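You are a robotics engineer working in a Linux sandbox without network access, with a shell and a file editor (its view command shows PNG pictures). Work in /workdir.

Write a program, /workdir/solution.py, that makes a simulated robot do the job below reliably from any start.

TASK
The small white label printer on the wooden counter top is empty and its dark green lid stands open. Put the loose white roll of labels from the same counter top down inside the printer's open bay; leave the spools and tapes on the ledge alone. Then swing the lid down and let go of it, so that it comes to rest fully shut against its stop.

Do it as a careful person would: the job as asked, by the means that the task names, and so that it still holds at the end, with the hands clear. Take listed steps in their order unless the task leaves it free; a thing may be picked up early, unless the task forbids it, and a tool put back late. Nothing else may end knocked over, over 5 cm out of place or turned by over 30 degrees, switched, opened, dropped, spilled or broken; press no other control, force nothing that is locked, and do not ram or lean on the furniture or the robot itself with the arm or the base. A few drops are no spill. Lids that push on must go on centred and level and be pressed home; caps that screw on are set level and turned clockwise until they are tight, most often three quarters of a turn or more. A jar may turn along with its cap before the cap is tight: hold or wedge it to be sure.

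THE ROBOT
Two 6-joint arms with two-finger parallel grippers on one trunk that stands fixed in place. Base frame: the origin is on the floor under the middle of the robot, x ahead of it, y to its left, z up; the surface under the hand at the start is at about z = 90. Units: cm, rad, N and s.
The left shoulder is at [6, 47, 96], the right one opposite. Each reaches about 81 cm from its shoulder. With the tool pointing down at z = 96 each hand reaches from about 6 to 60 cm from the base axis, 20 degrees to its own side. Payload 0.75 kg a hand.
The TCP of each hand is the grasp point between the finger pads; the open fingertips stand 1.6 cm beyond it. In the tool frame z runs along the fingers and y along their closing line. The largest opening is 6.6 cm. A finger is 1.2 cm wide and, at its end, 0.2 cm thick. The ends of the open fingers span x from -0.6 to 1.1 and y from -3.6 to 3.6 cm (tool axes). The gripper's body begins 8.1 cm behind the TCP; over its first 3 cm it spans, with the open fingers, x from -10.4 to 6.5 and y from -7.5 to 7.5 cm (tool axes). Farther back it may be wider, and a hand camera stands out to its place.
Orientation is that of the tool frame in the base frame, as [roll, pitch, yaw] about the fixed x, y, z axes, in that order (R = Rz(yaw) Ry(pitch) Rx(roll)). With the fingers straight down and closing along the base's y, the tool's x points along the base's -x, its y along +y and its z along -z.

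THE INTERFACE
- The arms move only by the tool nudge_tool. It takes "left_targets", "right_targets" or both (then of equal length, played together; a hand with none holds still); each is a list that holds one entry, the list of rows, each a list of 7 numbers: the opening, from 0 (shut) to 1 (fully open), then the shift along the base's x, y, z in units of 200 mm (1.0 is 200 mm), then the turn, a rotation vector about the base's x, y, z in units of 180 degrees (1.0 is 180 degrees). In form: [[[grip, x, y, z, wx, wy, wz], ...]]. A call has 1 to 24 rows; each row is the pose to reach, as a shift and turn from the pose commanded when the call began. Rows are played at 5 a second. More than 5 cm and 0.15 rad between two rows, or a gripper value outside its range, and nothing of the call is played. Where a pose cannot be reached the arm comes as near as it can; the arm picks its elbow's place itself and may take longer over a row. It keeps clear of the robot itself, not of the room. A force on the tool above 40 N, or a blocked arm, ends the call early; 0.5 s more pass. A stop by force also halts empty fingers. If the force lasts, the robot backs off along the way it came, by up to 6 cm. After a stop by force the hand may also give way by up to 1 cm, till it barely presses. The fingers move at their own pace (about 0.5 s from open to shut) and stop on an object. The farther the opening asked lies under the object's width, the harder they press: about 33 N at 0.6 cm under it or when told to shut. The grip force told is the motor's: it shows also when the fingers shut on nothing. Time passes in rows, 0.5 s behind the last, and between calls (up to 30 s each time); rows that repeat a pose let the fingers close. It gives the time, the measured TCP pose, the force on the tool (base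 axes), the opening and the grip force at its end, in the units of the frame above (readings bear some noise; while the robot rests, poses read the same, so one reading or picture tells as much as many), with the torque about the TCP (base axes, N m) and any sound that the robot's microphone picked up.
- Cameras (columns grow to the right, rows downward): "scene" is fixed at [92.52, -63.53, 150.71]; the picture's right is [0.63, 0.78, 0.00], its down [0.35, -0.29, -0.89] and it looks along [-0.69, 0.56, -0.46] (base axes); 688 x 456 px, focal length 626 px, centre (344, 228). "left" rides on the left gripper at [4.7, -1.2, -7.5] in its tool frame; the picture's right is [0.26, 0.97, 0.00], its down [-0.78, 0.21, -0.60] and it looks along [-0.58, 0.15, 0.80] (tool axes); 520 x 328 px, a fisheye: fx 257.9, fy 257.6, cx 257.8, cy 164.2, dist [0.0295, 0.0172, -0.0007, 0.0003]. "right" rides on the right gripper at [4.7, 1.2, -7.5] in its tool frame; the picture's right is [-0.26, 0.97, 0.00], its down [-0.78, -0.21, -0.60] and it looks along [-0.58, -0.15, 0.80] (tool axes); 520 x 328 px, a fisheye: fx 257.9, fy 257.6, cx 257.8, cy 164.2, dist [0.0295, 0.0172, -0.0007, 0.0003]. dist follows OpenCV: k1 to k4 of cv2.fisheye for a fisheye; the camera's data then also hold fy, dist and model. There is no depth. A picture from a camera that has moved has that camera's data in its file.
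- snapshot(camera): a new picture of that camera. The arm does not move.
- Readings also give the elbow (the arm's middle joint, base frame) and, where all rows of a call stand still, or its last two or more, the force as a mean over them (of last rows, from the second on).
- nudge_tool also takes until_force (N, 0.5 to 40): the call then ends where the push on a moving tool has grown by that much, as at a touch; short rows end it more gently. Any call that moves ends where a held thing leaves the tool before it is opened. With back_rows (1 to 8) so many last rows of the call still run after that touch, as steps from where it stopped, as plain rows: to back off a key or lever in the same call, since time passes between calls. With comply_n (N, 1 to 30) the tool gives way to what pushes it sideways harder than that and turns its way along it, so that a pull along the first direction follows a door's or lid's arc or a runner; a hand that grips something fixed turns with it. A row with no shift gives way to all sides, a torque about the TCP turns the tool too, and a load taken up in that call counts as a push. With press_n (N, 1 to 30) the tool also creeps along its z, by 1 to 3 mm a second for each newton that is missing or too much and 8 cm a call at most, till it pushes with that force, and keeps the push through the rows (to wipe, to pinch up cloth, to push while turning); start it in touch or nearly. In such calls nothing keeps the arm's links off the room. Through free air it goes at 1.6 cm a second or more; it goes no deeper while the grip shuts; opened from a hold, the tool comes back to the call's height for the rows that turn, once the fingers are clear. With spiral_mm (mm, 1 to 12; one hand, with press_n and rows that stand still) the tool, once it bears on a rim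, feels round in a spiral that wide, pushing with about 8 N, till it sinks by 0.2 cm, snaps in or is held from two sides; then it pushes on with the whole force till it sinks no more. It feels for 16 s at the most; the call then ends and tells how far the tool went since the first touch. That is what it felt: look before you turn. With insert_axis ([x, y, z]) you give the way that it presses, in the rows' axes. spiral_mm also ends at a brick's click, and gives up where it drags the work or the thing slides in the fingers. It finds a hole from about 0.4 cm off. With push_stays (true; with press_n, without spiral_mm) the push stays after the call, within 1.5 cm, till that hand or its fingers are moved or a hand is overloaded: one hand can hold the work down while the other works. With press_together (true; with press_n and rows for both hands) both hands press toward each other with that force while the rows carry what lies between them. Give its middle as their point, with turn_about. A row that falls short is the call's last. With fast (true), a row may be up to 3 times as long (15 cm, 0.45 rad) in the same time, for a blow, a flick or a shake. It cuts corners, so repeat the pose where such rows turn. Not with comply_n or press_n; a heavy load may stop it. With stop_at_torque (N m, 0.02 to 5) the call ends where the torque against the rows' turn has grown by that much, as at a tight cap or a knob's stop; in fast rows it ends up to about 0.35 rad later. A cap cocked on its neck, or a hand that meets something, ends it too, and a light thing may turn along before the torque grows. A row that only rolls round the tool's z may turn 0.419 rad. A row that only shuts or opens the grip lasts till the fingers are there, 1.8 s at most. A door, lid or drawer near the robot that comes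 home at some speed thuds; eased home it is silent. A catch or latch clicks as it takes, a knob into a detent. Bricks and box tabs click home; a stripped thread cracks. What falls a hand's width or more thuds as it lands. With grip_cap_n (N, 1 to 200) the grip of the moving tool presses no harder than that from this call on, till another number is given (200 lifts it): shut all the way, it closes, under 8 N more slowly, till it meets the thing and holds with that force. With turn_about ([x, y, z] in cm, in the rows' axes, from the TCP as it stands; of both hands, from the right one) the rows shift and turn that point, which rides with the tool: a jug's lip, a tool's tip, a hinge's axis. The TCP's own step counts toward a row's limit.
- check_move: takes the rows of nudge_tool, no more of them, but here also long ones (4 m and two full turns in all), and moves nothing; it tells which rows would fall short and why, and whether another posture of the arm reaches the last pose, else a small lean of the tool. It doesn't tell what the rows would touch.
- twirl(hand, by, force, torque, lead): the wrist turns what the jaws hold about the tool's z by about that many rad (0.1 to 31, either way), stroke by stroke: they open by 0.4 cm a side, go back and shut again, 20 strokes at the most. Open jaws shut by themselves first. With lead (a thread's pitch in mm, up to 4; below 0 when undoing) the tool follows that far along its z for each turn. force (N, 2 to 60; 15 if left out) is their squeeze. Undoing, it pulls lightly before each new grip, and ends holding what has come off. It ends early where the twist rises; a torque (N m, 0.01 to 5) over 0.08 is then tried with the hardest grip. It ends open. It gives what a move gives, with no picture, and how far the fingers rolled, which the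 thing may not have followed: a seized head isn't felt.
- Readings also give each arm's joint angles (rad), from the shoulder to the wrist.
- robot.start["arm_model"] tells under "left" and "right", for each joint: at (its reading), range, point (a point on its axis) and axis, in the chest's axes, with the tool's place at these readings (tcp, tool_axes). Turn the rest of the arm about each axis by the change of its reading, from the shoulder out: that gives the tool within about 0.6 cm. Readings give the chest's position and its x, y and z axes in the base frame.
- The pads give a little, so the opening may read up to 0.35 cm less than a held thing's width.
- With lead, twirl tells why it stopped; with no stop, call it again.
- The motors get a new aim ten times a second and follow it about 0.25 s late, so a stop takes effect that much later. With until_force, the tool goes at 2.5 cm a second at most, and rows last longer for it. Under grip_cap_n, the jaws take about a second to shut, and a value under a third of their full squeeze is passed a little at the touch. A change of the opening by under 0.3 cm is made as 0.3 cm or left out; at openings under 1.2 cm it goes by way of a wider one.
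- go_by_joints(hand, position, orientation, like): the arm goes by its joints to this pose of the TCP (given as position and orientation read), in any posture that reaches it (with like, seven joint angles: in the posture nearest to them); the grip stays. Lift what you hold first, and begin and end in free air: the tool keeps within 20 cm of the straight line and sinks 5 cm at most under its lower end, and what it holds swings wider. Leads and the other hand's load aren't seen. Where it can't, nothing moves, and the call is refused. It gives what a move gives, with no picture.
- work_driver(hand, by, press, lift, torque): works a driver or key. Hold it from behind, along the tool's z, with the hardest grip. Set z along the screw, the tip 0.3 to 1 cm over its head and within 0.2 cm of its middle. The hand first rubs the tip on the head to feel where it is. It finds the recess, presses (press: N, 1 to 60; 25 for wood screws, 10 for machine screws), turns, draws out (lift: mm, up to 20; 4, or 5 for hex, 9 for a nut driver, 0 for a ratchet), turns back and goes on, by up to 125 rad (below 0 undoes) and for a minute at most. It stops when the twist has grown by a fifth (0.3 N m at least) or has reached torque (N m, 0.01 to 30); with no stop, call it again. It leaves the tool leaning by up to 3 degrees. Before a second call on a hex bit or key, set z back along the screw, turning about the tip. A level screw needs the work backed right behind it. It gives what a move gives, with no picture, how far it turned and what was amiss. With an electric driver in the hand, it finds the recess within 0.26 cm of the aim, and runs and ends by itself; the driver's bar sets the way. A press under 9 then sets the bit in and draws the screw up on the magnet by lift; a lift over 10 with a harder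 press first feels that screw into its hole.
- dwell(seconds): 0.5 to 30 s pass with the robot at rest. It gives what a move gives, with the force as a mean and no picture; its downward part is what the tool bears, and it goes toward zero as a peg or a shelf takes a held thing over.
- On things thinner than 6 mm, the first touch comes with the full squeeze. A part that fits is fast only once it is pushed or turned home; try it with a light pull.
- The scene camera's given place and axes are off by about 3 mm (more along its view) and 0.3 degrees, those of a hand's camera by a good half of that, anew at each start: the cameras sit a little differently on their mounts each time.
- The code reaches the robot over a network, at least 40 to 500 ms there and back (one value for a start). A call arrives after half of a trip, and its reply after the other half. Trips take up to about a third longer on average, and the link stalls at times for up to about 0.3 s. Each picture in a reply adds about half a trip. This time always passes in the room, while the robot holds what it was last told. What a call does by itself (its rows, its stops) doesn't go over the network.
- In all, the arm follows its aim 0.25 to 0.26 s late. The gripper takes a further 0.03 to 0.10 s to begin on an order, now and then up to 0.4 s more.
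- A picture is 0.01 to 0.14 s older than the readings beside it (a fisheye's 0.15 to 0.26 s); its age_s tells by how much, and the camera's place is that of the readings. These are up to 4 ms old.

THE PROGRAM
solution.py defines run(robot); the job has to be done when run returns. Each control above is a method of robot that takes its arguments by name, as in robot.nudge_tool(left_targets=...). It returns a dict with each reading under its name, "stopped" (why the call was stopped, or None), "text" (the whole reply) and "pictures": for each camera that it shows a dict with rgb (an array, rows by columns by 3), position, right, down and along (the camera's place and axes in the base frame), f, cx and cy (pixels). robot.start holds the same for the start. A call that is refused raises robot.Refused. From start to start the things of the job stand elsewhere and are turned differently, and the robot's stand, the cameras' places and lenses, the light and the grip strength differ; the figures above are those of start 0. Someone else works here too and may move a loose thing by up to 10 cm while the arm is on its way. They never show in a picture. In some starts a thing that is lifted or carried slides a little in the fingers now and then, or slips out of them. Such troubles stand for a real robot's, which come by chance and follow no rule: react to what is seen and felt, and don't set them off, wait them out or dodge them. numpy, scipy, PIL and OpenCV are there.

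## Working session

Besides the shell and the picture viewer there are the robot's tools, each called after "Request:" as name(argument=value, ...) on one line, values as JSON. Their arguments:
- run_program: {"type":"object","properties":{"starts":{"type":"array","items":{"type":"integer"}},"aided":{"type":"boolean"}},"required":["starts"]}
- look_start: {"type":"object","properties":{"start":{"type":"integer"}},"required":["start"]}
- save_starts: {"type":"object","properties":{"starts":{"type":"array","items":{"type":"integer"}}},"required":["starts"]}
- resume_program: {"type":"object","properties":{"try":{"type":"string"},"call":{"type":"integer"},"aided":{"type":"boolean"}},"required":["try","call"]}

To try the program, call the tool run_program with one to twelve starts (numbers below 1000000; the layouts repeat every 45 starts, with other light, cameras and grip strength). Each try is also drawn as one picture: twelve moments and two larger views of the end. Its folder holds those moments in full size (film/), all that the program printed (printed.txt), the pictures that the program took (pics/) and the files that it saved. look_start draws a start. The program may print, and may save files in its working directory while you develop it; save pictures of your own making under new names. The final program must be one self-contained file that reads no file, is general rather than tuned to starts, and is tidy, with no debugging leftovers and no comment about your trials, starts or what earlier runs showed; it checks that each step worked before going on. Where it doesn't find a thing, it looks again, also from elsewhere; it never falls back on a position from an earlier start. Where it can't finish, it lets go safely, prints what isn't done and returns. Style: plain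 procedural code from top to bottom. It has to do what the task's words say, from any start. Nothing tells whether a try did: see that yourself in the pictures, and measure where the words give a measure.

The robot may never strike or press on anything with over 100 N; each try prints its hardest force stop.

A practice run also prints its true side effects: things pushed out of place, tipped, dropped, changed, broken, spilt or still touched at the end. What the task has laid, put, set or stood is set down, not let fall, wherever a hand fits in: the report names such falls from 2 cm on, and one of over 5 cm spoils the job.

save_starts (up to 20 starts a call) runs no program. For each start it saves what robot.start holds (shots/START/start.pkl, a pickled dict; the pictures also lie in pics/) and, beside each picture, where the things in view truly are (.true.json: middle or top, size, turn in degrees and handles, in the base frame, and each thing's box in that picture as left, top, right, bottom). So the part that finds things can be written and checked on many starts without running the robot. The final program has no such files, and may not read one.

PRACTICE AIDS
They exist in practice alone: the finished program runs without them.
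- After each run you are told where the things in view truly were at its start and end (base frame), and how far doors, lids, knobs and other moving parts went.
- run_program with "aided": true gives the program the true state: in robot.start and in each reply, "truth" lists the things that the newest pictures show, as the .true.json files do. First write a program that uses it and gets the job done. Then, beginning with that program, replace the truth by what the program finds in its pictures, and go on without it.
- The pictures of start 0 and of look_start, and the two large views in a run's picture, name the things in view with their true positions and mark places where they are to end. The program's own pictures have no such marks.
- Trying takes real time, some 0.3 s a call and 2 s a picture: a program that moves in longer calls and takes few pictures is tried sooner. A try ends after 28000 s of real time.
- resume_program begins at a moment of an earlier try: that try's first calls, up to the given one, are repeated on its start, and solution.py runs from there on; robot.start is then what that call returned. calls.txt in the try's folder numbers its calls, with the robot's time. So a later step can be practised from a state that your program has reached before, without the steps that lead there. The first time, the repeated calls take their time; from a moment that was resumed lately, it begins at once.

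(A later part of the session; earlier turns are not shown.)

```bash
cd /workdir && cat p3_see.py
```

```text
# ---------------------------------------------------------------- pictures

def project(view, points):
    """The pixels of points in the camera's frame."""
    x, y, z = np.moveaxis(points, -1, 0)
    if view.get("model") == "fisheye":
        radius = np.hypot(x, y) + 1e-9
        angle = np.arctan2(radius, z)
        scale = angle * np.polyval([*view["dist"][::-1], 1], angle ** 2) / radius
    else:
        scale = 1 / np.maximum(z, 1e-3)
    return np.stack([view["cx"] + view["f"] * scale * x, view["cy"] + view.get("fy", view["f"]) * scale * y], -1)


def sight_lines(view, pixels):
    """The unit directions of pixels in the camera's frame."""
    plane = (pixels - [view["cx"], view["cy"]]) / [view["f"], view.get("fy", view["f"])]
    if view.get("model") != "fisheye":
        return unit(np.c_[plane, np.ones(len(plane))])
    bent = np.linalg.norm(plane, axis=1) + 1e-9
    angle = bent
    for _ in range(10):
        angle = bent / np.polyval([*view["dist"][::-1], 1], angle ** 2)
    return np.c_[plane * (np.sin(angle) / bent)[:, None], np.cos(angle)]


def camera_pose(view, error):
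    """The camera's place and its axes (as columns), for an error of the pose that was read."""
    rotation = turn(error[:3])
    return view["pivot"] + error[3:6] + rotation @ (view["position"] - view["pivot"]), rotation @ view["axes"]


def pixels_of(view, points):
    place, axes = camera_pose(view, view["error"])
    return project(view, (points - place) @ axes)


def sample(image, pixels, outside=None):
    """The image's values at the pixels; beyond its border the nearest ones, or the given value."""
    return map_coordinates(image, [pixels[..., 1], pixels[..., 0]], order=1,
                           mode="nearest" if outside is None else "constant", cval=outside or 0)


def hide(view, points):
    """Mark the outline of a convex thing as hiding what lies behind it."""
    hull = cv2.convexHull(np.round(np.clip(pixels_of(view, points), -2000, 2000)).astype(np.int32))
    cv2.fillConvexPoly(view["hidden"], hull, 1.0)
    cv2.polylines(view["hidden"], [hull], True, 1.0, 9)


def make_view(job, camera, picture):
    """A picture with its camera's pose, the maps in which each look stands out and what the fingers hide."""
    view = dict(picture, camera=camera, error=job["error"][camera], pivot=np.array(picture["position"]))
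    view["axes"] = Rotation.from_matrix(np.array([picture[k] for k in ("right", "down", "along")]).T).as_matrix()
    view["colours"] = red, green, blue = cv2.split(cv2.GaussianBlur(picture["rgb"].astype(np.float32), (0, 0), 0.7))
    view["looks"] = {"white": 1.5 * (blue - red) / (blue + red + 60) + blue / 1000,
                     "dark": (0.3 * blue - red) / 365,
                     "green": (green - red) / (green + red + 40) - red / 1000,
                     "shade": -blue / 320}
    view["hidden"] = np.zeros_like(red)
    if camera in SIDE:
        view["pivot"], read_axes = read_pose(job, camera)
        view["position"] = view["position"] + read_axes @ job["mount"][camera]
        position, axes = tool_pose(job, camera)
        for side in (1, -1):
            finger = finger_points(side, opening(job, camera))
            if side == SIDE[camera] and pinching(job, camera):
                finger = finger[finger[:, 2] < 0.1]
            for piece in (finger[:, 2] > -3.3, finger[:, 2] < -2.7):
                hide(view, position + finger[piece] @ axes.T)
    return view


def edge_contrast(view, kind, pixels, normals, away):
    """How much more a part's look stands out inside its edge than outside, summed for each set of pixels."""
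    inner, outer = (sample(view["looks"][kind], pixels + side * away * normals) for side in (-1, 1))
    return (np.clip(inner - outer, -0.1, 0.2) * (1 - sample(view["hidden"], pixels, 1))).sum(axis=-1)


def find_edges(view, kind, pixels, normals, width):
    """Seek along the normals, within about width pixels, where a look ends (with no look, where the colour changes).

    Gives the pixels found and their weights; a weight is 0 where there is no edge.
    """
    steps = np.arange(-width - 1, width + 1.01, 0.5)
    lines = pixels[:, None] + steps[:, None] * normals[:, None]
    drops = [-2 * gaussian_filter1d(sample(image, lines), 1.6, axis=1, order=1, mode="nearest")
             for image in ([view["looks"][kind]] if kind else view["colours"])]
    drop = (drops[0] if kind else np.linalg.norm(drops, axis=0) / 200) * (sample(view["hidden"], lines) < 0.5)
    best = (drop * np.exp(-0.5 * (steps / width) ** 2))[:, 1:-1].argmax(axis=1) + 1
    before, peak, after = (drop[np.arange(len(best)), best + k] for k in (-1, 0, 1))
    away = steps[best] + np.clip(0.25 * (before - after) / np.minimum(before - 2 * peak + after, -1e-9), -1, 1)
    found = (peak > 0.012) & (peak >= before) & (peak >= after)
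    return pixels + away[:, None] * normals, found * np.minimum(peak / 0.04, 1)


def tempered(errors, softness):
    """Errors for a least-squares fit, with those far beyond softness counting little."""
    return softness * np.sign(errors) * np.sqrt(np.log1p((errors / softness) ** 2))


def fit_mount(job, hand, view):
    """Learn from the outline of the open fingers how the hand's camera sits on its mount."""
    position, axes = tool_pose(job, hand)
    edges = np.linspace(FINGER_EDGES[:, 0], FINGER_EDGES[:, 1], 10, axis=1) + [0, opening(job, hand) / 2, 0]
    points = np.array([edges, (edges * [1, -1, 1])[:, ::-1]])
    normals = unit(np.gradient(pixels_of(view, position + points @ axes.T), axis=2)[..., ::-1] * [1, -1]).reshape(-1, 2)
    unhidden = dict(view, hidden=0 * view["hidden"])

    def outline(change):
        return pixels_of(view, position + (points.reshape(-1, 3) - change) @ axes.T)

    def distances(change):
        return ((outline(change) - pixels) * normals).sum(axis=1)

    def misfit(change):
        return np.r_[tempered(weights * distances(change), width / 5), (job["mount"][hand] + change) / 0.3]

    change = np.zeros(3)
    for width in (14, 8, 4, 2.5):
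        pixels, weights = find_edges(unhidden, "shade", outline(change), normals, width)
        change = least_squares(misfit, change, method="lm", max_nfev=200).x
    if np.mean((np.abs(distances(change)) < 1) & (weights > 0)) > 0.7:
        job["mount"][hand] = job["mount"][hand] + change


def look(job, camera):
    if camera in SIDE:
        note(job, job["robot"].dwell(seconds=0.5))
    picture = job["robot"].snapshot(camera=camera)["pictures"][camera]
    if camera in SIDE and job["grip"][camera] == 1:
        fit_mount(job, camera, make_view(job, camera, picture))
    return make_view(job, camera, picture)


# ---------------------------------------------------------------- seeing the printer
# A guess holds ten numbers: the camera's error (turn, shift), the printer's x, y and yaw, and the lid's angle.

def printer_in_camera(view, guess):
    """The rotation and shift that take the printer frame into the camera's."""
    place, axes = camera_pose(view, guess)
    return axes.T @ turn(guess[8] * UP), axes.T @ (np.array([guess[6], guess[7], COUNTER_Z]) - place)


def part_outline(view, corners, rotation, offset, spacing):
    """Points along a convex part's outline, their pixels, their outward normals and the outline's polygon."""
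    seen = corners @ rotation.T + offset
    middle = unit(seen.mean(axis=0))
    across = unit(np.cross(middle, [0, 1, 0]))
    flat = np.c_[seen @ across, seen @ np.cross(middle, across)] / np.maximum(seen @ middle, 0.1)[:, None]
    ring = corners[ConvexHull(flat, qhull_options="QJ").vertices]
    points, ahead, polygon = [], [], []
    for start, end in zip(ring, np.roll(ring, -1, axis=0)):
        count = max(1, round(np.linalg.norm(end - start) / spacing))
        along = start + np.outer((np.arange(count) + 0.5) / count, end - start)
        points += [along]
        ahead += [along + 0.01 * (end - start)]
        polygon += [[start], along]
    pixels, ahead, polygon = (project(view, np.vstack(p) @ rotation.T + offset) for p in (points, ahead, polygon))
    return np.vstack(points), pixels, unit((ahead - pixels)[:, ::-1] * [1, -1] + 1e-12), polygon


def printer_edges(view, guess, spacing):
    """The printer's edges that the guess shows, part by part: name, look, points, pixels, outward normals."""
    rotation, offset = printer_in_camera(view, guess)
    eye = -rotation.T @ offset
    parts = printer_parts(guess[9])
    groups = [["tray"], ["front", "button"], ["body", "mouth"]]
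    order = sum([groups[i] for i in ((2, 1, 0) if eye[0] < -10.4 else (2, 0, 1) if eye[0] < -6.1 else (0, 1, 2))], [])
    code = {"white": 1, "shade": 2, "dark": 3, "green": 4}
    labels = np.zeros(view["hidden"].shape, np.uint8)
    outlines = []
    for name in order + ["lid", "tab"]:
        kind, corners = parts[name]
        points, pixels, normals, polygon = part_outline(view, corners, rotation, offset, spacing)
        cv2.fillPoly(labels, [np.round(8 * np.clip(polygon, -2000, 2000)).astype(np.int32)], code[kind], shift=3)
        outlines.append((name, kind, points, pixels, normals))
    edges = []
    for name, kind, points, pixels, normals in outlines:
        inner, outer = (sample(labels, np.round(pixels + away * normals), 99) for away in (-2, 2))
        if kind == "white":
            shown = np.isin(inner, (code["white"], code["shade"])) & (outer == 0)
        else:
            shown = (inner == code[kind]) & ~np.isin(outer, (code[kind], code["green"], 99))
        shown &= (points[:, 2] > 0.6) & (sample(view["hidden"], pixels) < 0.5)
        edges.append((name, kind, points[shown], pixels[shown], normals[shown]))
    return edges


def refine_printer(view, guess, spread):
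    """Fit the printer's edges; spread is the trust in each number. Gives the share of edges that agree, too."""
    fit, share = guess.copy(), 0.0
    for width in (12, 8, 5, 3, 2.5) if view["camera"] in SIDE else (5, 4, 3, 2.5):
        edges = printer_edges(view, fit, 0.5)
        matches = []
        for name, kind, points, pixels, normals in edges:
            pixels, weights = find_edges(view, kind, pixels, normals, width)
            matches.append(np.c_[points, pixels, normals, weights, np.full(len(points), name in ("lid", "tab"))][weights > 0])
        points, pixels, normals, weights, on_lid = np.split(np.vstack(matches), [3, 5, 7, 8], axis=1)
        if len(points) < 40:
            return guess, 0.0
        lid_angle = fit[9]

        def distances(trial):
            rotation, offset = printer_in_camera(view, trial)
            moved = np.where(on_lid > 0, swing(points, trial[9] - lid_angle), points)
            return ((project(view, moved @ rotation.T + offset) - pixels) * normals).sum(axis=1)

        def misfit(change):
            return np.r_[tempered(weights[:, 0] * distances(guess + change * spread), max(0.7, width / 4)), change]

        fit = guess + spread * least_squares(misfit, (fit - guess) / spread, method="lm", max_nfev=300).x
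        share = (np.abs(distances(fit)) < 1).sum() / max(sum(len(edge[2]) for edge in edges), 120)
    return fit, share


def search_printer(view, lid_angle):
    """Look for the printer all over the counter. Gives the best fit and the share of edges that agree."""
    nearby = np.array([[x, y, 0] for x in np.arange(-6, 6.0) for y in np.arange(-6, 6.0)]) + [0.5, 0.5, 0]
    ranked = []
    for x in (44, 56, 68):
        for y in (-24, -12, 0, 12, 24):
            for yaw in np.radians([-30, -15, 0, 15, 30]):
                guess = np.r_[view["error"], x, y, yaw, lid_angle]
                rotation, offset = printer_in_camera(view, guess)
                shifts = (nearby @ turn(yaw * UP))[:, None]
                scores = sum(edge_contrast(view, kind, project(view, (points + shifts) @ rotation.T + offset), normals, 4)
                             for _, kind, points, _, normals in printer_edges(view, guess, 1.5) if kind != "shade")
                guess[6:8] += nearby[scores.argmax(), :2]
                ranked.append((scores.max(), guess))
    ranked.sort(key=lambda entry: -entry[0])
    camera = [0.06] * 3 + [0.5] * 3 if view["camera"] in SIDE else [0.002] * 3 + [0.1] * 3
    spread = np.array(camera + [5, 5, 0.3, 0.03])
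    return max((refine_printer(view, guess, spread) for _, guess in ranked[:4]), key=lambda fit: fit[1])


def register(job, view):
    """Fit the printer where it is known to be, with the lid at any angle: the view's error, and that angle."""
    span = np.arange(-36, 37, 3) if view["camera"] in SIDE else np.arange(-6, 7, 2)
    slides = np.array([[column, row] for column in span for row in span])
    ranked = []
    for lid_angle in {job["lid"], *np.radians([0, 6, 14, 24, 36, 50, 66, 82, 98])}:
        guess = np.r_[view["error"], job["printer"], lid_angle]
        edges = [edge for edge in printer_edges(view, guess, 1.0) if edge[1] != "shade"]
        pixels = np.vstack([edge[3] for edge in edges])
        if len(pixels) < 20:
            continue
        scores = sum(edge_contrast(view, kind, pixels + slides[:, None], normals, 3)
                     for _, kind, _, pixels, normals in edges)
        place, axes = camera_pose(view, guess)
        seen, expected = sight_lines(view, pixels.mean(axis=0) + [slides[scores.argmax()], [0, 0]]) @ axes.T
        guess[:3] += np.cross(seen, expected)
        guess[3:6] += place - camera_pose(view, guess)[0]
        ranked.append((scores.max(), guess))
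    ranked.sort(key=lambda entry: -entry[0])
    camera = [0.1] * 3 + [1.5] * 3 if view["camera"] in SIDE else [0.005] * 3 + [0.3] * 3
    spread = np.array(camera + [1e-3, 1e-3, 1e-4, 0.2])
    fits = [refine_printer(view, guess, spread) for _, guess in ranked[:3]]
    return max(fits, key=lambda fit: fit[1], default=(None, 0.0))


# ---------------------------------------------------------------- seeing the roll

def roll_edges(view, middle, axis, count):
    """The roll's edges that the view shows, as (look, points, pixels, outward normals) for each look."""
    eye = camera_pose(view, view["error"])[0] - middle
    axis = axis if eye @ axis > 0 else -axis
    spokes = circle(np.zeros(3), axis, 1, count)[0]
    near = ROLL_RADIUS * spokes[spokes @ eye > ROLL_RADIUS + 0.1 * np.linalg.norm(eye)]
    far = ROLL_RADIUS * spokes[spokes @ eye < ROLL_RADIUS]
    white = [(near + end * LABEL_HALF * axis, np.cross(axis, near), end * axis) for end in (1, -1)]
    level = eye - (eye @ axis) * axis
    if len(near):
        for side in (1, -1):
            flank = turn(side * np.arccos(ROLL_RADIUS / np.linalg.norm(level)) * axis) @ unit(level)
            white.append((ROLL_RADIUS * flank + np.outer(np.linspace(-0.85, 0.85, count // 12), LABEL_HALF * axis), axis, flank))
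    lines = {"white": white}
    face = ROLL_HALF * axis
    if unit(eye - face) @ axis > 0.15:
        lines["shade"] = [(face + CORE_RADIUS * spokes, np.cross(axis, spokes), spokes)]
        lines[None] = [(face + far, np.cross(axis, far), far)]
    edges = []
    for kind, pieces in lines.items():
        points, along, outward = (np.vstack([np.broadcast_to(piece[k], piece[0].shape) for piece in pieces]) for k in range(3))
        pixels, ahead, outside = (pixels_of(view, middle + points + 0.01 * step) for step in (0, along, outward))
        normals = unit((ahead - pixels)[:, ::-1] * [1, -1] + 1e-12)
        normals *= np.sign(((outside - pixels) * normals).sum(axis=1, keepdims=True))
        shown = sample(view["hidden"], pixels, 1) < 0.5
        edges.append((kind, middle + points[shown], pixels[shown], normals[shown]))
    return edges


def fit_roll(view, middle, axis, widths=(0.9, 0.6, 0.35, 0.2, 0.15)):
    """Fit the roll's edges, sought within these widths of the last fit.

    Gives the share of the edges that agree, the roll's middle and its axis.
    """
    start, start_axis = middle, axis
    sight = middle - camera_pose(view, view["error"])[0]
    scale = view["f"] / (np.linalg.norm(sight) - 2)
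    trust = 0.3 if view["camera"] in SIDE else 5
    for width in widths:
        edges = roll_edges(view, middle, axis, 84)
        matches = [np.c_[(points, normals, *find_edges(view, kind, pixels, normals, max(2.5, width * scale)))]
                   for kind, points, pixels, normals in edges]
        points, normals, pixels, weights = np.split(np.vstack(matches), [3, 5, 7], axis=1)
        if np.count_nonzero(weights) < 25:
            return 0, start, start_axis
        tilts = circle(np.zeros(3), axis, 1, 4)[0, :2]

        def distances(change):
            moved = middle + change[:3] + (points - middle) @ turn(change[3:] @ tilts).T
            return ((pixels_of(view, moved) - pixels) * normals).sum(axis=1)

        def misfit(change):
            return np.r_[tempered(weights[:, 0] * distances(change), max(0.6, width * scale / 5)),
                         trust * (middle + change[:3] - start) @ unit(sight),
                         3 * (turn(change[3:] @ tilts) @ axis - start_axis)]

        change = least_squares(misfit, np.zeros(5), method="lm", max_nfev=200).x
        share = ((np.abs(distances(change)) < 0.6 + 0.04 * scale) * weights[:, 0]).sum() / max(len(points), 70)
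        middle, axis = middle + change[:3], turn(change[3:] @ tilts) @ axis
    return share, middle, axis


def standing_candidates(view, place, half):
    """Poses of a roll that stands within half (x, y) of the place, told by a dark core in a pale face."""
    pitch = 0.2
    x, y = (np.arange(m - h - 3, m + h + 3, pitch) for m, h in zip(place, half))
    level = np.stack([*np.meshgrid(x, y), np.full((len(y), len(x)), place[2] + 2 * ROLL_HALF)], -1)
    pixels = pixels_of(view, level)
    red, green = (sample(colour, pixels) for colour in view["colours"][:2])
    shown = 1 - sample(view["hidden"], pixels, 1)
    across, along = np.meshgrid(*[np.arange(-15, 16) * pitch] * 2)
    radius, sector = np.hypot(across, along), np.floor(np.arctan2(along, across) * 4 / np.pi) % 8

    def mean(image, region):
        kernel = (region / region.sum()).astype(np.float32)
        seen = cv2.filter2D(shown, -1, kernel)
        return np.where(seen > 0.3, cv2.filter2D(image * shown, -1, kernel) / np.maximum(seen, 0.3), np.nan)

    face = np.array([mean(green, (radius > 1.8) & (radius < 2.9) & (sector == k)) for k in range(8)])
    core = mean(green, radius < 0.9)
    score = np.nan_to_num(np.where(np.isnan(face), 255, face).min(axis=0) - core)
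    score *= (np.isfinite(face).sum(axis=0) >= 5) & (mean(red, radius < 0.9) > core - 3)
    score[:15] = score[-15:] = score[:, :15] = score[:, -15:] = 0
    peaks = np.argwhere((score > 30) & (score == cv2.dilate(score, np.ones((15, 15)))))
    peaks = sorted(map(tuple, peaks), key=lambda peak: -score[peak])
    return [(level[peak] - ROLL_HALF * UP, UP) for peak in peaks[:4]]


def lying_candidates(view, place, half):
    """Poses of a roll that lies within half (x, y) of the place, told by the outline of its white side."""
    nearby = np.array([[x, y, 0] for x in np.arange(-2.5, 3) for y in np.arange(-2.5, 3)])
    cells = [np.arange(-count, count + 1, 2) * 3 for count in (np.ceil(np.divide(half, 3)) - 1)]
    ranked = []
    for middle in [place + [x, y, ROLL_RADIUS] for x in cells[0] for y in cells[1]]:
        away = 0.6 * view["f"] / np.linalg.norm(middle - view["position"])
        for axis in map(heading, np.radians(np.arange(0, 180, 15))):
            edges = [edge for edge in roll_edges(view, middle, axis, 36) if edge[0]]
            scores = sum(edge_contrast(view, kind, pixels_of(view, points + nearby[:, None]), normals, away)
                         * (0.3 if kind == "shade" else 1) for kind, points, _, normals in edges)
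            ranked.append((scores.max(), middle + nearby[scores.argmax()], axis))
    ranked.sort(key=lambda entry: -entry[0])
    chosen = []
    for _, middle, axis in ranked[:60]:
        if sum(np.linalg.norm(middle - taken) < 4 for taken, _ in chosen) < 3:
            chosen.append((middle, axis))
    return chosen[:12]


def shows_labels(view, middle, axis):
    """Whether the roll's side looks right: white labels, with the yellow backing showing along both rims."""
    spokes = circle(np.zeros(3), axis, 1, 36)[0]
    facing = middle + ROLL_RADIUS * spokes[spokes @ unit(view["position"] - middle) > 0.4]
    pixels = pixels_of(view, facing + np.outer([0, 0.97, -0.97], ROLL_HALF * axis)[:, None])
    pixels = pixels[:, sample(view["hidden"], pixels, 1).max(axis=0) < 0.5]
    red, green, blue = (sample(colour, pixels) for colour in view["colours"])
    yellow = green - blue
    right = (red[0] > 90) & (blue[0] > 0.72 * red[0]) & (yellow[1:].min(axis=0) > yellow[0] + 10)
    return right.sum() > max(2, 0.45 * len(right))


def seek_roll(job, view, areas):
    """The middle and axis of a roll that stands or lies in one of the level areas (place, half x and y), or None."""
    eye = camera_pose(view, view["error"])[0]
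    for candidates, shown in ((standing_candidates, ROLL_HALF * UP), (lying_candidates, 0 * UP)):
        fits = [(fit_roll(view, *guess), guess) for area in areas for guess in candidates(view, *area)]
        for (share, middle, axis), guess in sorted(fits, key=lambda entry: -entry[0][0]):
            fitting = share > 0.5 and axis @ guess[1] > 0.9 and np.linalg.norm(middle - guess[0]) < 4
            in_the_open = (printer_clearance(job, roll_points(middle, axis)) > -1.2
                           and printer_clearance(job, np.linspace(eye, middle + shown, 300)) > -0.1)
            if fitting and in_the_open and (stands(guess) or shows_labels(view, middle, axis)):
                return middle, axis
    return None
```

```bash
cd /workdir && cat p4_task.py; cat build.sh; cat sm.sh
```

```text
# ---------------------------------------------------------------- finding things

def other(hand):
    return "right" if hand == "left" else "left"


def nearer_hand(job, point):
    return min(SIDE, key=lambda hand: bearing(job, hand, point)[1])


def rise(job, hand):
    """Straight up, till the fingers and what they hold are higher than the printer's body."""
    lacking = COUNTER_Z + 18 - tool_pose(job, hand)[0][2]
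    if lacking > 1.5:
        shift(job, hand, lacking * UP, 1.5, 1.5)


def go_home(job, hand):
    if miss(job, hand, job["home"][hand][0]) > 4:
        rise(job, hand)
        go(job, hand, [job["home"][hand]], within=2)


def survey(job):
    """Pictures of the counter: from the scene camera, then from each hand in several places."""
    yield look(job, "scene")
    for hand in SIDE:
        go_home(job, other(hand))
        rise(job, hand)
        for reach, azimuth in ((32, -35), (34, -60), (32, -10), (24, -35), (42, -20), (42, -45)):
            azimuth = np.radians(azimuth) * SIDE[hand]
            position = job["shoulder"][hand] + reach * heading(azimuth) + 20 * UP
            go(job, hand, [lean_to_reach(job, hand, position, tool_axes(azimuth, 0))], within=2)
            set_grip(job, hand, FULL_OPENING)
            yield look(job, hand)


def find_printer(job):
    for view in survey(job):
        fit, share = search_printer(view, job["lid"])
        if share > 0.38:
            job["printer"], job["error"][view["camera"]] = fit[6:9], fit[:6]
            return
    raise GiveUp("the printer was not found")


def bay_azimuth(job, hand):
    """The tool's azimuth at the bay, which leaves the outer finger the bay's longer side."""
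    return job["printer"][2] - SIDE[hand] * np.radians(22)


def inspect_printer(job, hand):
    """Look at the printer from close by, which tells the hand's error and the lid's angle. Gives the view."""
    go_home(job, other(hand))
    rise(job, hand)
    azimuth = bay_azimuth(job, hand)
    for back, aside, height, lean in ((8.5, 2, 19, 20), (11, 4, 20, 12), (9, 5, 17, 24), (14, 0, 21, 10)):
        position = from_printer(job, [0, SIDE[hand] * aside, height]) - back * heading(azimuth)
        radial, distance = bearing(job, hand, position)
        position -= max(0, distance - 59) * heading(radial)
        go(job, hand, [lean_to_reach(job, hand, position, tool_axes(azimuth, np.radians(lean)))], within=1)
        set_grip(job, hand, FULL_OPENING)
        view = look(job, hand)
        fit, share = register(job, view)
        if share > 0.42:
            view["error"] = job["error"][hand] = fit[:6]
            job["lid"] = fit[9]
            return view
    job["printer"] = None
    raise Setback("the printer is not where it was")


def roll_in_bay(job, view):
    """The roll's middle and axis if the view shows it in the bay, else None."""
    roll = seek_roll(job, view, [(from_printer(job, [0, 0, BAY_FLOOR]), (3, 3))])
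    return roll if roll and np.all(np.abs(to_printer(job, roll[0])[:2]) < 3.5) else None


def find_roll(job):
    """Seek the roll on the counter, the printer and its tray, but not where a close look has twice shown none."""
    areas = [(from_printer(job, place), half)
             for place, half in (((-4, 8, 0), (17, 31)), ((-2, 0, 8), (9, 7)), ((-13, 0, 3), (3, 6)))]
    for view in survey(job):
        roll = seek_roll(job, view, areas)
        if roll and sum(np.linalg.norm(roll[0] - empty) < 3 for empty in job["empty"]) < 2:
            return roll
    raise GiveUp("the roll was not found")


# ---------------------------------------------------------------- handling the roll
# job["held"] holds the middle and the axis of the roll that is in the fingers, in the tool frame.

def clasp_pose(job, hand, middle, azimuth, anchor):
    """The pose for a lying roll: the tool leans round the roll's axis as far as the arm needs."""
    return lean_to_reach(job, hand, middle, [tool_axes(azimuth, lean) for lean in np.radians(np.arange(10, 56))], anchor)


def grasp_pose(job, hand, roll, azimuth, gap):
    """The pose with the fingers this far short of their place: on a standing roll's wall, on a lying one's faces."""
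    if not stands(roll):
        return clasp_pose(job, hand, roll[0], azimuth, np.array([0.4, 0, 1.2 + gap]))
    middle, axis = roll
    face, mouth = middle + ROLL_HALF * axis, np.array([0.38, 2.55 * SIDE[hand], 0.2])
    axes = turn(np.cross(UP, axis)) @ tool_axes(azimuth, PINCH_LEAN)
    lean = np.arccos(-lean_to_reach(job, hand, face, axes, mouth)[1][:, 2] @ axis)
    return lean_to_reach(job, hand, face, axes, mouth + (gap + 2.5 * max(0, lean - 0.5)) * FINGER_LINE)


def best_grasp(job, hand, roll):
    """The merit and the azimuth of the grasp that is nearest to the arm's own way and keeps clear of the printer."""
    radial = bearing(job, hand, roll[0])[0]
    across = (np.arctan2(roll[1][1], roll[1][0]) - radial) % np.pi - np.pi / 2
    offsets = np.radians(np.arange(-90, 91, 10)) if stands(roll) else across + np.pi * np.arange(-1, 2)
    grasps = []
    for offset in offsets[np.abs(offsets) < 1.8]:
        position, axes = grasp_pose(job, hand, roll, radial + offset, 0)
        points = position + gripper_points(4.2 if stands(roll) else FULL_OPENING) @ axes.T
        clearance = min(1.8, *(printer_clearance(job, points - back * axes[:, 2]) for back in (0, 4, 8, 12)))
        skew = 2 * abs(axes[:, 1] @ roll[1]) if stands(roll) else 8 * abs(axes[2, 1])
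        grasps.append((clearance - 0.3 * abs(offset) - skew, radial + offset))
    return max(grasps)


def check_hold(job, hand):
    """Make sure that the roll is still in the fingers, and see how it sits there now."""
    view = look(job, hand)
    if not holding(job, hand):
        raise Setback("the roll is not in the fingers")
    position, axes = tool_pose(job, hand)
    middle, axis = job["held"]
    fits = [fit_roll(view, position + axes @ middle - slid * UP, axes @ axis) for slid in (0, 0.8)]
    share, middle, axis = max(fits, key=lambda fit: fit[0])
    if share > 0.55:
        job["held"] = (middle - position) @ axes, axis @ axes


def see_again(job, hand, roll, within):
    """The roll as the hand's camera sees it now."""
    foot = np.r_[roll[0][:2], roll_points(*roll)[:, 2].min()]
    found = seek_roll(job, look(job, hand), [(foot, (within, within))])
    if not found or stands(found) != stands(roll) or np.abs(found[0] - roll[0]).max() > within:
        job["empty"].append(roll[0])
        raise Setback("the roll is not where it was")
    return found


def pick(job, hand, roll):
    """Take the roll, steering by the hand's camera, and lift it a little."""
    width, lead = (4.2, 0) if stands(roll) else (FULL_OPENING, 2.6)
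    merit, azimuth = best_grasp(job, hand, roll)
    if merit < -1:
        job["empty"].append(roll[0])
        raise Setback("there is no room to take the roll")
    position, axes = grasp_pose(job, hand, roll, azimuth, lead + 11)
    go(job, hand, [lean_to_reach(job, hand, position - 3 * heading(azimuth), axes)], within=1)
    roll = see_again(job, hand, roll, 12)
    if bearing(job, hand, roll[0])[1] > PINCH_REACH + 5:
        raise Setback("the roll is too far for this hand")
    job["grip"][hand] = width / FULL_OPENING
    for gaps in ((8, 5), (2.6,), (2.6,), (2.6,)):
        if len(gaps) > 1 or not stands(roll):
            azimuth = best_grasp(job, hand, roll)[1]
        go(job, hand, [grasp_pose(job, hand, roll, azimuth, lead + gap) for gap in gaps], 0.3 * gaps[-1], 0.08 * gaps[-1])
        expected, roll = roll, see_again(job, hand, roll, 2.5)
        if len(gaps) == 1 and np.linalg.norm(roll[0] - expected[0]) < 0.25:
            break
    go(job, hand, [grasp_pose(job, hand, roll, azimuth, 0.6)], 0.4, 0.25)
    go(job, hand, [grasp_pose(job, hand, roll, azimuth, 0)], 0.3, 0.18)
    set_grip(job, hand, 0)
    position, axes = tool_pose(job, hand)
    job["held"] = (roll[0] - position) @ axes, roll[1] @ axes
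    check_hold(job, hand)
    foot = foot_of(job, hand)
    shift(job, hand, 2 * UP, 0.6)
    check_hold(job, hand)
    if pinching(job, hand) and (job["held"][0] + ROLL_HALF * job["held"][1])[2] > 0.85:
        set_down(job, hand, azimuth, foot)
        raise Setback("the roll hung by the fingertips")


def carry_pose(job, hand, azimuth, foot):
    """The tool's pose with the roll as level as the reach allows and its lowest point as high as the foot."""
    middle, axis = job["held"]
    if abs(axis[1]) > 0.7:
        return clasp_pose(job, hand, foot + ROLL_RADIUS * UP, azimuth, middle)
    axes = tool_axes(azimuth, PINCH_LEAN)
    upright = turn(np.cross(axes @ axis, UP)) @ axes
    half_height = ROLL_HALF
    for _ in range(3):
        position, axes = lean_to_reach(job, hand, foot + half_height * UP, upright, middle)
        half_height = np.ptp(roll_points(middle, axis) @ axes[2]) / 2
    return position, axes


def load_clearance(job, hand, position, axes):
    """How far the held roll and the gripper, opened to let go, would be from the printer."""
    points = np.vstack([roll_points(*job["held"]), gripper_points(opening(job, hand) + 0.8)])
    return printer_clearance(job, position + points @ axes.T)


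def foot_of(job, hand):
    """The place under the held roll's middle, at the height of its lowest point."""
    position, axes = tool_pose(job, hand)
    points = position + roll_points(*job["held"]) @ axes.T
    return np.r_[points.mean(axis=0)[:2], points[:, 2].min()]


def let_go(job, hand):
    """Open a little and draw the fingers away along their length."""
    deep = 3 if opening(job, hand) < 4 else 5
    set_grip(job, hand, min(opening(job, hand) + 0.9, FULL_OPENING))
    out = -tool_pose(job, hand)[1] @ FINGER_LINE
    shift(job, hand, deep * out, 0.6, 0.8)
    shift(job, hand, 6 * out, 2, 2)


def set_down(job, hand, azimuth, foot):
    go(job, hand, [carry_pose(job, hand, azimuth, foot + UP)], 0.5, 0.3)
    for _ in range(3):
        glide(job, hand, [carry_pose(job, hand, azimuth, foot - 0.2 * UP)], 0.4)
        if foot_of(job, hand)[2] < foot[2] + 0.3:
            break
    let_go(job, hand)


def relay_spot(job, hand):
    """The place beside the printer's tray where this hand leaves the roll for the other."""
    return from_printer(job, [-13.2, SIDE[hand] * 10.9, 0])


def pass_on(job, hand):
    """Set the roll down where both hands reach it. Gives its middle and axis there."""
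    spot = relay_spot(job, hand)
    if pinching(job, hand):
        roll = spot + ROLL_HALF * UP, UP
        azimuth = best_grasp(job, hand, roll)[1]
    else:
        azimuth = job["printer"][2] + SIDE[hand] * np.radians(10)
        roll = spot + ROLL_RADIUS * UP, heading(azimuth + np.pi / 2)
    height = max(2.2, foot_of(job, hand)[2] - COUNTER_Z)
    aside = from_printer(job, [-12, SIDE[hand] * 13, 0])
    go(job, hand, [carry_pose(job, hand, azimuth, place + height * UP) for place in (aside, spot)], 1.5)
    check_hold(job, hand)
    set_down(job, hand, azimuth, spot)
    return roll


def roomiest_foot(job, hand, azimuth, height):
    """The place in the bay, at this height, that leaves the roll and the fingers the most room."""
    middle = from_printer(job, [0, 0, height])
    position, axes = carry_pose(job, hand, azimuth, middle)
    offsets = [np.array([x, y, 0]) for x in np.arange(-1, 1.1, 0.2) for y in np.arange(-1.4, 1.5, 0.2)]
    return middle + max(offsets, key=lambda o: load_clearance(job, hand, position + o, axes) - 0.1 * np.linalg.norm(o))


def put_in_bay(job, hand):
    """Carry the roll low to the printer, lift it over the rim and set it on the bay's floor."""
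    closing_line, start = tool_pose(job, hand)[1][:, 1], foot_of(job, hand)
    azimuth, start_azimuth = bay_azimuth(job, hand), np.arctan2(-closing_line[0], closing_line[1])
    toward = (from_printer(job, [-4, 0, 0]) - start) * [1, 1, 0]
    beside = start
    for share in np.linspace(0, 1, 30):
        if load_clearance(job, hand, *carry_pose(job, hand, start_azimuth, start + share * toward)) < 2.8:
            break
        beside = start + share * toward
    level = COUNTER_Z + BAY_RIM + 3
    go(job, hand, [carry_pose(job, hand, start_azimuth, np.r_[beside[:2], height])
                   for height in np.linspace(start[2], level, 4)], 1.5, 0.8)
    entry = roomiest_foot(job, hand, azimuth, BAY_RIM - 2)
    go(job, hand, [carry_pose(job, hand, start_azimuth + share * (azimuth - start_azimuth),
                              np.r_[(beside + share * (entry - beside))[:2], level]) for share in (0.33, 0.67, 1)], 1.5)
    check_hold(job, hand)
    entry = roomiest_foot(job, hand, azimuth, BAY_RIM - 2)
    go(job, hand, [carry_pose(job, hand, azimuth, entry + 2.9 * UP)], 0.8, 0.3)
    go(job, hand, [carry_pose(job, hand, azimuth, entry)], 0.6)
    go(job, hand, [carry_pose(job, hand, azimuth, roomiest_foot(job, hand, azimuth, 4))], 0.6, 0.4)
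    check_hold(job, hand)
    set_down(job, hand, azimuth, roomiest_foot(job, hand, azimuth, BAY_FLOOR))


def reaches_bay(job, hand):
    bay = from_printer(job, [0, 0, 0])
    return bearing(job, hand, bay)[1] < max(BAY_REACH, bearing(job, other(hand), bay)[1])


def picking_hand(job, roll):
    """The hand that has the easier grasp, unless only the other can load the roll and is able to take it."""
    if stands(roll):
        hand = nearer_hand(job, roll[0])
        other_able = bearing(job, other(hand), roll[0])[1] < PINCH_REACH
    else:
        hand = max(SIDE, key=lambda hand: best_grasp(job, hand, roll))
        other_able = best_grasp(job, other(hand), roll)[0] > 0.6
    left_for_other = np.linalg.norm((roll[0] - relay_spot(job, hand))[:2]) < 2.5
    return other(hand) if not reaches_bay(job, hand) and (other_able or left_for_other) else hand


def load_roll(job):
    hand, roll, carried = "left", None, False
    for _ in range(14):
        try:
            if not holding(job, hand):
                if job["printer"] is None:
                    find_printer(job)
                if carried and roll_in_bay(job, inspect_printer(job, hand)):
                    return
                roll = roll or find_roll(job)
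                hand = picking_hand(job, roll)
                inspect_printer(job, hand)
                pick(job, hand, roll)
            if reaches_bay(job, hand):
                roll, carried = None, True
                put_in_bay(job, hand)
            else:
                roll = pass_on(job, hand)
        except Setback as setback:
            print("Trying again:", setback)
            roll = None
            if job["grip"][hand] == 0 and opening(job, hand) > 0.5 and not holding(job, hand):
                let_go(job, hand)
            rise(job, hand)
    raise GiveUp("every try at moving the roll failed")


# ---------------------------------------------------------------- shutting the lid

def astride_pose(job, hand, angle, gap):
    """The open fingers astride the lid's side edge, the far one this far off the lid's outer face."""
    point = from_printer(job, swing(np.array([-2.8, SIDE[hand] * 6.4, LID_TOP + gap]), angle))
    contact = np.array([1.6, SIDE[hand] * FULL_OPENING / 2, -1.2])
    azimuths = job["printer"][2] - SIDE[hand] * np.radians(np.arange(72, 40, -2))
    return lean_to_reach(job, hand, point, [tool_axes(azimuth, np.radians(78)) for azimuth in azimuths], contact)


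def draw_lid_down(job, hand):
    """Reach behind the standing lid from the side and lead it along its arc till it is nearly down."""
    position, axes = astride_pose(job, hand, job["lid"], 2.4)
    go(job, hand, [(position - 8 * axes[:, 2], axes)], within=0.8)
    go(job, hand, [(position, axes)], 1.2)
    go(job, hand, [astride_pose(job, hand, angle, 0) for angle in np.linspace(job["lid"], np.radians(26), 9)], 0.8, 1.5)


def pressing_pose(job, hand, angle, gap):
    """The shut fingers' tip this far off the lid's outer face, near its tab."""
    tip = from_printer(job, swing(np.array([-4.3, 0, LID_TOP + gap]), angle))
    return lean_to_reach(job, hand, tip, tool_axes(bearing(job, hand, tip)[0], np.radians(28)), FINGERTIP)


def press_lid(job, hand):
    """Push the lid down from above with the shut fingers, at last little by little, till its catch clicks."""
    shift(job, hand, 4 * UP, within=2)
    set_grip(job, hand, 0)
    go(job, hand, [pressing_pose(job, hand, job["lid"], 6)], 2, 1)
    job["clicked"] = False
    angles = np.linspace(max(job["lid"], np.radians(10)), np.radians(10), 4)
    go(job, hand, [pressing_pose(job, hand, angle, 0.5) for angle in angles], 0.8)
    go(job, hand, [pressing_pose(job, hand, np.radians(4), 0.3)], 0.3, 0.8)
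    position, axes = pressing_pose(job, hand, 0, 0)
    for _ in range(14):
        height = tool_pose(job, hand)[0][2]
        if job["clicked"] or height < position[2] - 0.8:
            break
        if not glide(job, hand, [(np.r_[position[:2], height - 0.5], axes)], 0.2):
            break


def shut_lid(job):
    hand = nearer_hand(job, from_printer(job, [8, 0, 0]))
    job["clicked"], presses = False, 0
    for _ in range(9):
        try:
            if job["printer"] is None:
                find_printer(job)
            inspect_printer(job, hand)
            if job["clicked"] and job["lid"] < np.radians(1.8) or presses > 1 and job["lid"] < np.radians(1):
                return
            if job["lid"] > np.radians(40):
                draw_lid_down(job, hand)
            else:
                press_lid(job, hand)
                presses += 1
        except Setback as setback:
            print("Trying again:", setback)
        shift(job, hand, 6 * UP - 2 * tool_pose(job, hand)[1][:, 2], 1.5, 1.5)
    raise GiveUp("the lid did not come home")


# ---------------------------------------------------------------- the job

def withdraw(job, hand):
    """Set down what the hand still holds and take it back to where it began."""
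    for _ in range(3):
        try:
            if holding(job, hand) and job["printer"] is not None:
                pass_on(job, hand)
            return go_home(job, hand)
        except Setback as setback:
            print("Trying again:", setback)
    print(f"Not done: the {hand} hand is not back in its place.")


def run(robot):
    start = robot.start
    job = {"robot": robot, "now": start, "printer": None, "lid": LID_OPEN, "clicked": False, "empty": [],
           "grip": {hand: 1.0 for hand in SIDE}, "mount": {hand: np.zeros(3) for hand in SIDE},
           "error": {camera: np.zeros(6) for camera in (*SIDE, "scene")}}
    job["home"] = {hand: read_pose(job, hand) for hand in SIDE}
    job["shoulder"] = {hand: start["chest position"] + np.array(start["arm_model"][hand]["point"][1]) @ start["chest axes"]
                       for hand in SIDE}
    undone = "the roll is not in the bay and the lid is not shut"
    try:
        load_roll(job)
        undone = "the lid is not shut"
        shut_lid(job)
        print("Done: the roll is in the bay and the lid is shut.")
    except GiveUp as reason:
        print(f"Not done: {undone}, because {reason}.")
    for hand in SIDE:
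        withdraw(job, hand)
#!/bin/bash
cd /workdir; cat p1_head.py p2_move.py p3_see.py p4_task.py > solution.py
[ "$1" = dev ] && cat dev/wrap.py >> solution.py
[ -n "$2" ] && { echo "$2" >> solution.py; cat dev/inject.py >> solution.py; }
python3 -m py_compile solution.py && echo built $(wc -l < solution.py)
#!/bin/bash
# short story of each try of a batch
for d in runs/$1_start*; do echo "== $d $(tail -1 $d/dbg.txt | cut -c1-7)"; grep -E "SETBACK|INJECT|> pass_on|> pick|> put_in|< roll_in_bay|SAME|> press_lid|> draw_lid" $d/dbg.txt | sed -E 's/ +/ /g' | cut -c1-${2:-70} | tr '\n' '|'; echo; done
```

```bash
cd /workdir && cat dev/wrap.py; sed -n 1,400p runs/015_start47/dbg.txt | awk '$1>104 && $1<152' | cut -c1-260
```

```text
# ======== development logging ========
import pickle as _pk
np.set_printoptions(precision=2, suppress=True, linewidth=200)
_D={'f':None,'views':[],'truth':{},'depth':0,'job':None,'calls':[]}
def _log(*a):
    if _D['f'] is None: _D['f']=open('dbg.txt','w')
    j=_D['job']; print(f"{j['now']['time']:6.1f}" if j else '', ' '*_D['depth'],*a,file=_D['f'],flush=True)
def _fmt(x):
    if isinstance(x,dict): return '{}'
    if isinstance(x,tuple): return '('+', '.join(_fmt(y) for y in x)+')'
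    if isinstance(x,float): return f'{x:.2f}'
    return str(x)
def _wrap(name):
    f=globals()[name]
    def g(*a,**k):
        if a and isinstance(a[0],dict) and 'robot' in a[0]: _D['job']=a[0]
        _log('>',name,*[_fmt(x) for x in a[1:]]);_D['depth']+=1
        try: r=f(*a,**k)
        except Setback as e:
            if not hasattr(e,'seen'): e.seen=1;_log('SETBACK',e)
            raise
        finally: _D['depth']-=1
        if r is not None and not isinstance(r,dict): _log('<',name,_fmt(r))
        return r
    globals()[name]=g
for _n in 'find_printer find_roll inspect_printer roll_in_bay pick pass_on put_in_bay set_down let_go shut_lid draw_lid_down press_lid pick_lying stand_up regrasp put_back lay_in_bay'.split():
    if _n in globals(): _wrap(_n)
def look(job,camera):
    _D['job']=job;rb=job['robot']
    if camera in SIDE: note(job,rb.dwell(seconds=0.5))
    r=rb.snapshot(camera=camera);pic=r['pictures'][camera]
    T={t['name']:t for t in (r.get('truth') or [])};_D['truth']=T
    _D['views'].append(dict(camera=camera,pic=pic,truth=T,job={k:(dict(v) if isinstance(v,dict) else v) for k,v in job.items() if k not in('robot','now')},now={k:v for k,v in job['now'].items() if k not in('pictures','arm_model')}))
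    t=T.get('label roll');l=T.get('label printer lid')
    if l: _D['org']=np.array(l['pivot'])-[6.0,0,9.3]
    _log('look',len(_D['views'])-1,camera,*(['T roll',t['centre'],t['tilt'],t.get('yaw',t.get('turn'))] if t else []),*(['lid',l['now'],l['pivot']] if l else []))
    if camera in SIDE and job['grip'][camera]==1:
        fit_mount(job,camera,make_view(job,camera,pic));_log('mount',job['mount'][camera])
    return make_view(job,camera,pic)
def _state(job,hand):
    p,R=tool_pose(job,hand);q,Q=read_pose(job,hand)
    return (to_printer(job,p) if job['printer'] is not None else p),round(np.degrees(np.arccos(-R[2,2]))),np.linalg.norm(q-20*Q[:,2]-job['shoulder'][hand])
_gl=glide
def glide(job,hand,poses,step=3.0):
    p0=tool_pose(job,hand)[0];r=_gl(job,hand,poses,step);p,lean,d=_state(job,hand);m=tool_pose(job,hand)[0]-poses[-1][0]
    if np.linalg.norm(poses[-1][0]-p0)>1.2 or not r or job.get('lid',1)<1.8 and job['grip'][hand]==0 and opening(job,hand)<.5 and p[2]<13:
        _log('gl',hand[0],p,'miss',m,'lean',lean,'d %.1f'%d,'F %.0f'%np.linalg.norm(job['now'][hand+'_wrist_force']),'w',opening(job,hand),'' if r else 'STOPPED')
    return r
_play=play
def play(job,hand,rows):
    b=job['now'];r=_play(job,hand,rows);n=job['now']
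    _D['calls'].append(dict(hand=hand,rows=np.array(rows),now={k:v for k,v in n.items() if k not in('pictures','arm_model','truth')},d=_state(job,hand)[2]))
    std=('time','left_','right_','chest','left joints','right joints','stops so far','stopped in')
    extra=[l for l in n['text'].split('\n') if not l.startswith(std) and l.strip()]
    if n['stopped'] or extra: _log('!!',(n['stopped'] or '')[:110],extra,n[hand+'_wrist_force'])
    return r
_reg=register
def register(job,view):
    f,s=_reg(job,view)
    if f is not None: _log('register',np.degrees(f[:3]),f[3:6],'lid',round(np.degrees(f[9]),1),'share',round(s,2))
    return f,s
_sp=search_printer
def search_printer(view,a):
    f,s=_sp(view,a);_log('search',f[6:8],np.degrees(f[8:]),round(s,2));return f,s
_sr=seek_roll
def seek_roll(job,view,a):
    f=_sr(job,view,a);_log('seek_roll',_fmt(f));return f
_hr=check_hold
def check_hold(job,hand):
    old=job['held'];x=_hr(job,hand);r=job['held']
    p,R=tool_pose(job,hand);c=to_printer(job,p+R@r[0]);T=_D['truth'];e=''
    if 'label roll' in T and 'org' in _D: e=np.array(T['label roll']['centre'])-_D['org']-c
    _log('held',r[0]+2.75*r[1],r[1],'SAME' if r is old else '','centre',c,'tilt',round(np.degrees(np.arccos((R@r[1])[2]))),'true-est',e,'w',opening(job,hand))
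    return x
_run=run
def run(robot):
    try:
        _run(robot)
        if _D['job'] and _D['job']['printer'] is not None: register(_D['job'],look(_D['job'],'scene'))
    finally:
        _pk.dump(_D['views'],open('views.pkl','wb'));_pk.dump(_D['calls'],open('calls.pkl','wb'))
 104.8   look 18 right T roll [45.2, 2.8, 92.7] 0 -87.0 lid 97.9 [64.4, -8.0, 99.3]
 104.8   mount [-0.07 -0.09 -0.1 ]
 104.8   register [-0.81 -2.15 -1.85] [-0.71 -0.67 -0.06] lid 97.9 share 0.86
 104.8  > pick right ([44.95  2.04 92.75], [0. 0. 1.])
 107.3   gl r [-19.14   7.    14.99] miss [ 0.23 -0.02 -1.08] lean 27 d 55.2 F 11 w 6.6 
 110.3   look 19 right T roll [45.2, 2.8, 92.7] 0 -87.0 lid 97.9 [64.4, -8.0, 99.3]
 110.3   mount [-0.08 -0.05 -0.1 ]
 110.3   seek_roll ([44.85  1.6  92.91], [-0.02 -0.01  1.  ])
 112.9   gl r [-16.6   10.61  12.93] miss [-0.32 -0.25  2.24] lean 29 d 57.5 F 8 w 4.2 
 114.0   gl r [-16.23  10.79  10.13] miss [ 0.05 -0.08 -0.56] lean 26 d 57.8 F 32 w 4.2 
 116.1   look 20 right T roll [45.2, 2.8, 92.7] 0 -87.0 lid 97.9 [64.4, -8.0, 99.3]
 116.1   seek_roll ([44.69  1.75 92.9 ], [-0.01 -0.    1.  ])
 117.7   gl r [-15.87  11.52   8.65] miss [ 0.02 -0.18  0.22] lean 26 d 58.0 F 30 w 4.2 
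 120.7   look 21 right T roll [45.2, 2.8, 92.7] 0 -87.0 lid 97.9 [64.4, -8.0, 99.3]
 120.7   seek_roll ([44.62  1.72 92.87], [-0.02 -0.    1.  ])
 122.9   gl r [-15.69  12.15   6.55] miss [-0.13 -0.02  0.05] lean 25 d 57.9 F 12 w 4.2 
 126.7   look 22 right T roll [45.1, 3.1, 92.8] 1 -87.0 lid 97.9 [64.4, -8.0, 99.3]
 126.7   held [ 0.3  -2.19  0.31] [-0.41  0.01 -0.91]  centre [-13.65  10.96   2.91] tilt 2 true-est [ 0.35  0.14 -0.11] w 2.68
 128.5   gl r [-15.55  12.26   6.32] miss [-0.14 -0.12 -1.71] lean 25 d 58.0 F 11 w 2.68 
 129.9   gl r [-15.36  12.43   6.77] miss [ 0.05  0.05 -1.26] lean 26 d 58.1 F 7 w 2.68 
 132.1   !! stopped in row 4 (right hand): the held thing left the tool; the commanded pose is now the measured one [] [-10.2, -13.4, -6.4]
 132.1   gl r [-15.32  12.56   8.24] miss [0.09 0.18 0.21] lean 28 d 58.1 F 18 w 0.0 STOPPED
 133.1   look 23 right T roll [45.3, 3.6, 92.7] 0 -64.0 lid 97.9 [64.4, -8.0, 99.3]
 133.1   SETBACK the roll is not in the fingers
 135.4  gl r [-15.05  12.91  15.98] miss [ 0.27  0.33 -2.02] lean 38 d 58.2 F 10 w 0.0 
 136.6  gl r [-15.18  12.74  18.61] miss [0.14 0.17 0.61] lean 41 d 58.2 F 36 w 0.0 
 136.6  > find_roll
 136.6   look 24 scene T roll [45.3, 3.6, 92.7] 0 -64.0 lid 97.9 [64.4, -8.0, 99.3]
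 136.6   seek_roll ([48.49  5.3  92.74], [0.01 0.02 1.  ])
 136.6  < find_roll ([48.49  5.3  92.74], [0.01 0.02 1.  ])
 136.6  > inspect_printer left
 141.5   gl r [-27.19 -38.76  27.92] miss [-0.03 -0.38  2.15] lean 1 d 49.0 F 8 w 0.0 
 142.5   gl r [-27.15 -38.49  26.2 ] miss [ 0.01 -0.11  0.43] lean 0 d 47.6 F 17 w 0.0 
 146.7   gl l [-13.62  11.57  18.3 ] miss [-0.17  0.23 -0.7 ] lean 29 d 57.7 F 29 w 3.48 
 150.0   look 25 left T roll [45.3, 3.6, 92.7] 0 -64.0 lid 97.9 [64.4, -8.0, 99.3]
 150.0   mount [-0.25  0.1   0.13]
 150.0   register [-0.3  -0.59 -0.34] [-0.29 -0.55 -0.12] lid 98.0 share 0.77
 150.0  > pick left ([48.49  5.3  92.74], [0.01 0.02 1.  ])
```

```bash
cd /workdir && awk '$1>88 && $1<125' runs/015_start62/dbg.txt | cut -c1-260; ls runs/015_start62
```

```text
  88.2   gl r [-14.97  12.86   6.57] miss [ 0.    0.04 -1.54] lean 30 d 57.8 F 25 w 2.48 
  89.7   gl r [-14.96  12.89   7.71] miss [ 0.01  0.07 -0.4 ] lean 31 d 58.0 F 11 w 2.48 
  90.9   look 14 right T roll [40.1, 8.7, 94.6] 4 79.0 lid 97.9 [59.4, -3.0, 99.3]
  90.9   held [ 0.28 -2.05  0.39] [-0.44 -0.   -0.9 ]  centre [-13.13  11.95   4.6 ] tilt 5 true-est [-0.17 -0.25 -0.  ] w 2.48
  90.9  > put_in_bay right
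  94.1   gl r [-14.74  13.16  18.3 ] miss [ 0.53  0.78 -0.05] lean 42 d 58.6 F 11 w 2.48 
  98.6   gl r [-2.06  1.01 19.61] miss [-0.37 -0.23  0.97] lean 45 d 57.9 F 6 w 2.48 
 100.7   gl r [-1.75  1.2  19.56] miss [-0.07 -0.04  0.92] lean 45 d 57.9 F 8 w 2.48 
 104.1   SETBACK the arm is held back
 104.1  > put_in_bay right
 108.6   look 15 right T roll [53.3, -3.0, 105.6] 18 45.0 lid 97.9 [59.4, -3.0, 99.3]
 108.6   held [ 0.29 -2.08  0.35] [-0.43 -0.   -0.9 ]  centre [-0.09 -0.03 15.66] tilt 20 true-est [-0.01  0.03 -0.06] w 2.48
 110.8   gl r [-1.85  0.87 18.66] miss [-0.26 -0.48  2.23] lean 43 d 57.7 F 1 w 2.48 
 112.3   gl r [-1.75  1.26 16.74] miss [-0.17 -0.09  0.31] lean 41 d 57.9 F 33 w 2.48 
 115.5   gl r [-1.41  1.63 13.21] miss [ 0.01  0.15 -0.16] lean 38 d 58.1 F 20 w 2.48 
 117.5   gl r [-1.22  1.52 11.17] miss [-0.08 -0.04  0.54] lean 36 d 57.8 F 9 w 2.48 
 120.0   look 16 right T roll [53.5, -2.9, 97.3] 10 44.0 lid 97.9 [59.4, -3.0, 99.3]
 120.0   held [ 0.24 -2.08  0.44] [-0.43  0.01 -0.91]  centre [0.19 0.11 7.29] tilt 11 true-est [-0.09 -0.01  0.01] w 2.48
 120.0   > set_down right 0.40 [54.49 -2.62 91.3 ]
 122.1    gl r [-0.69  1.58  8.28] miss [-0.09 -0.15 -0.71] lean 34 d 57.8 F 34 w 2.48 
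calls.pkl
calls.txt
dbg.txt
film
film.png
pics
printed.txt
solution.py
views.pkl
```

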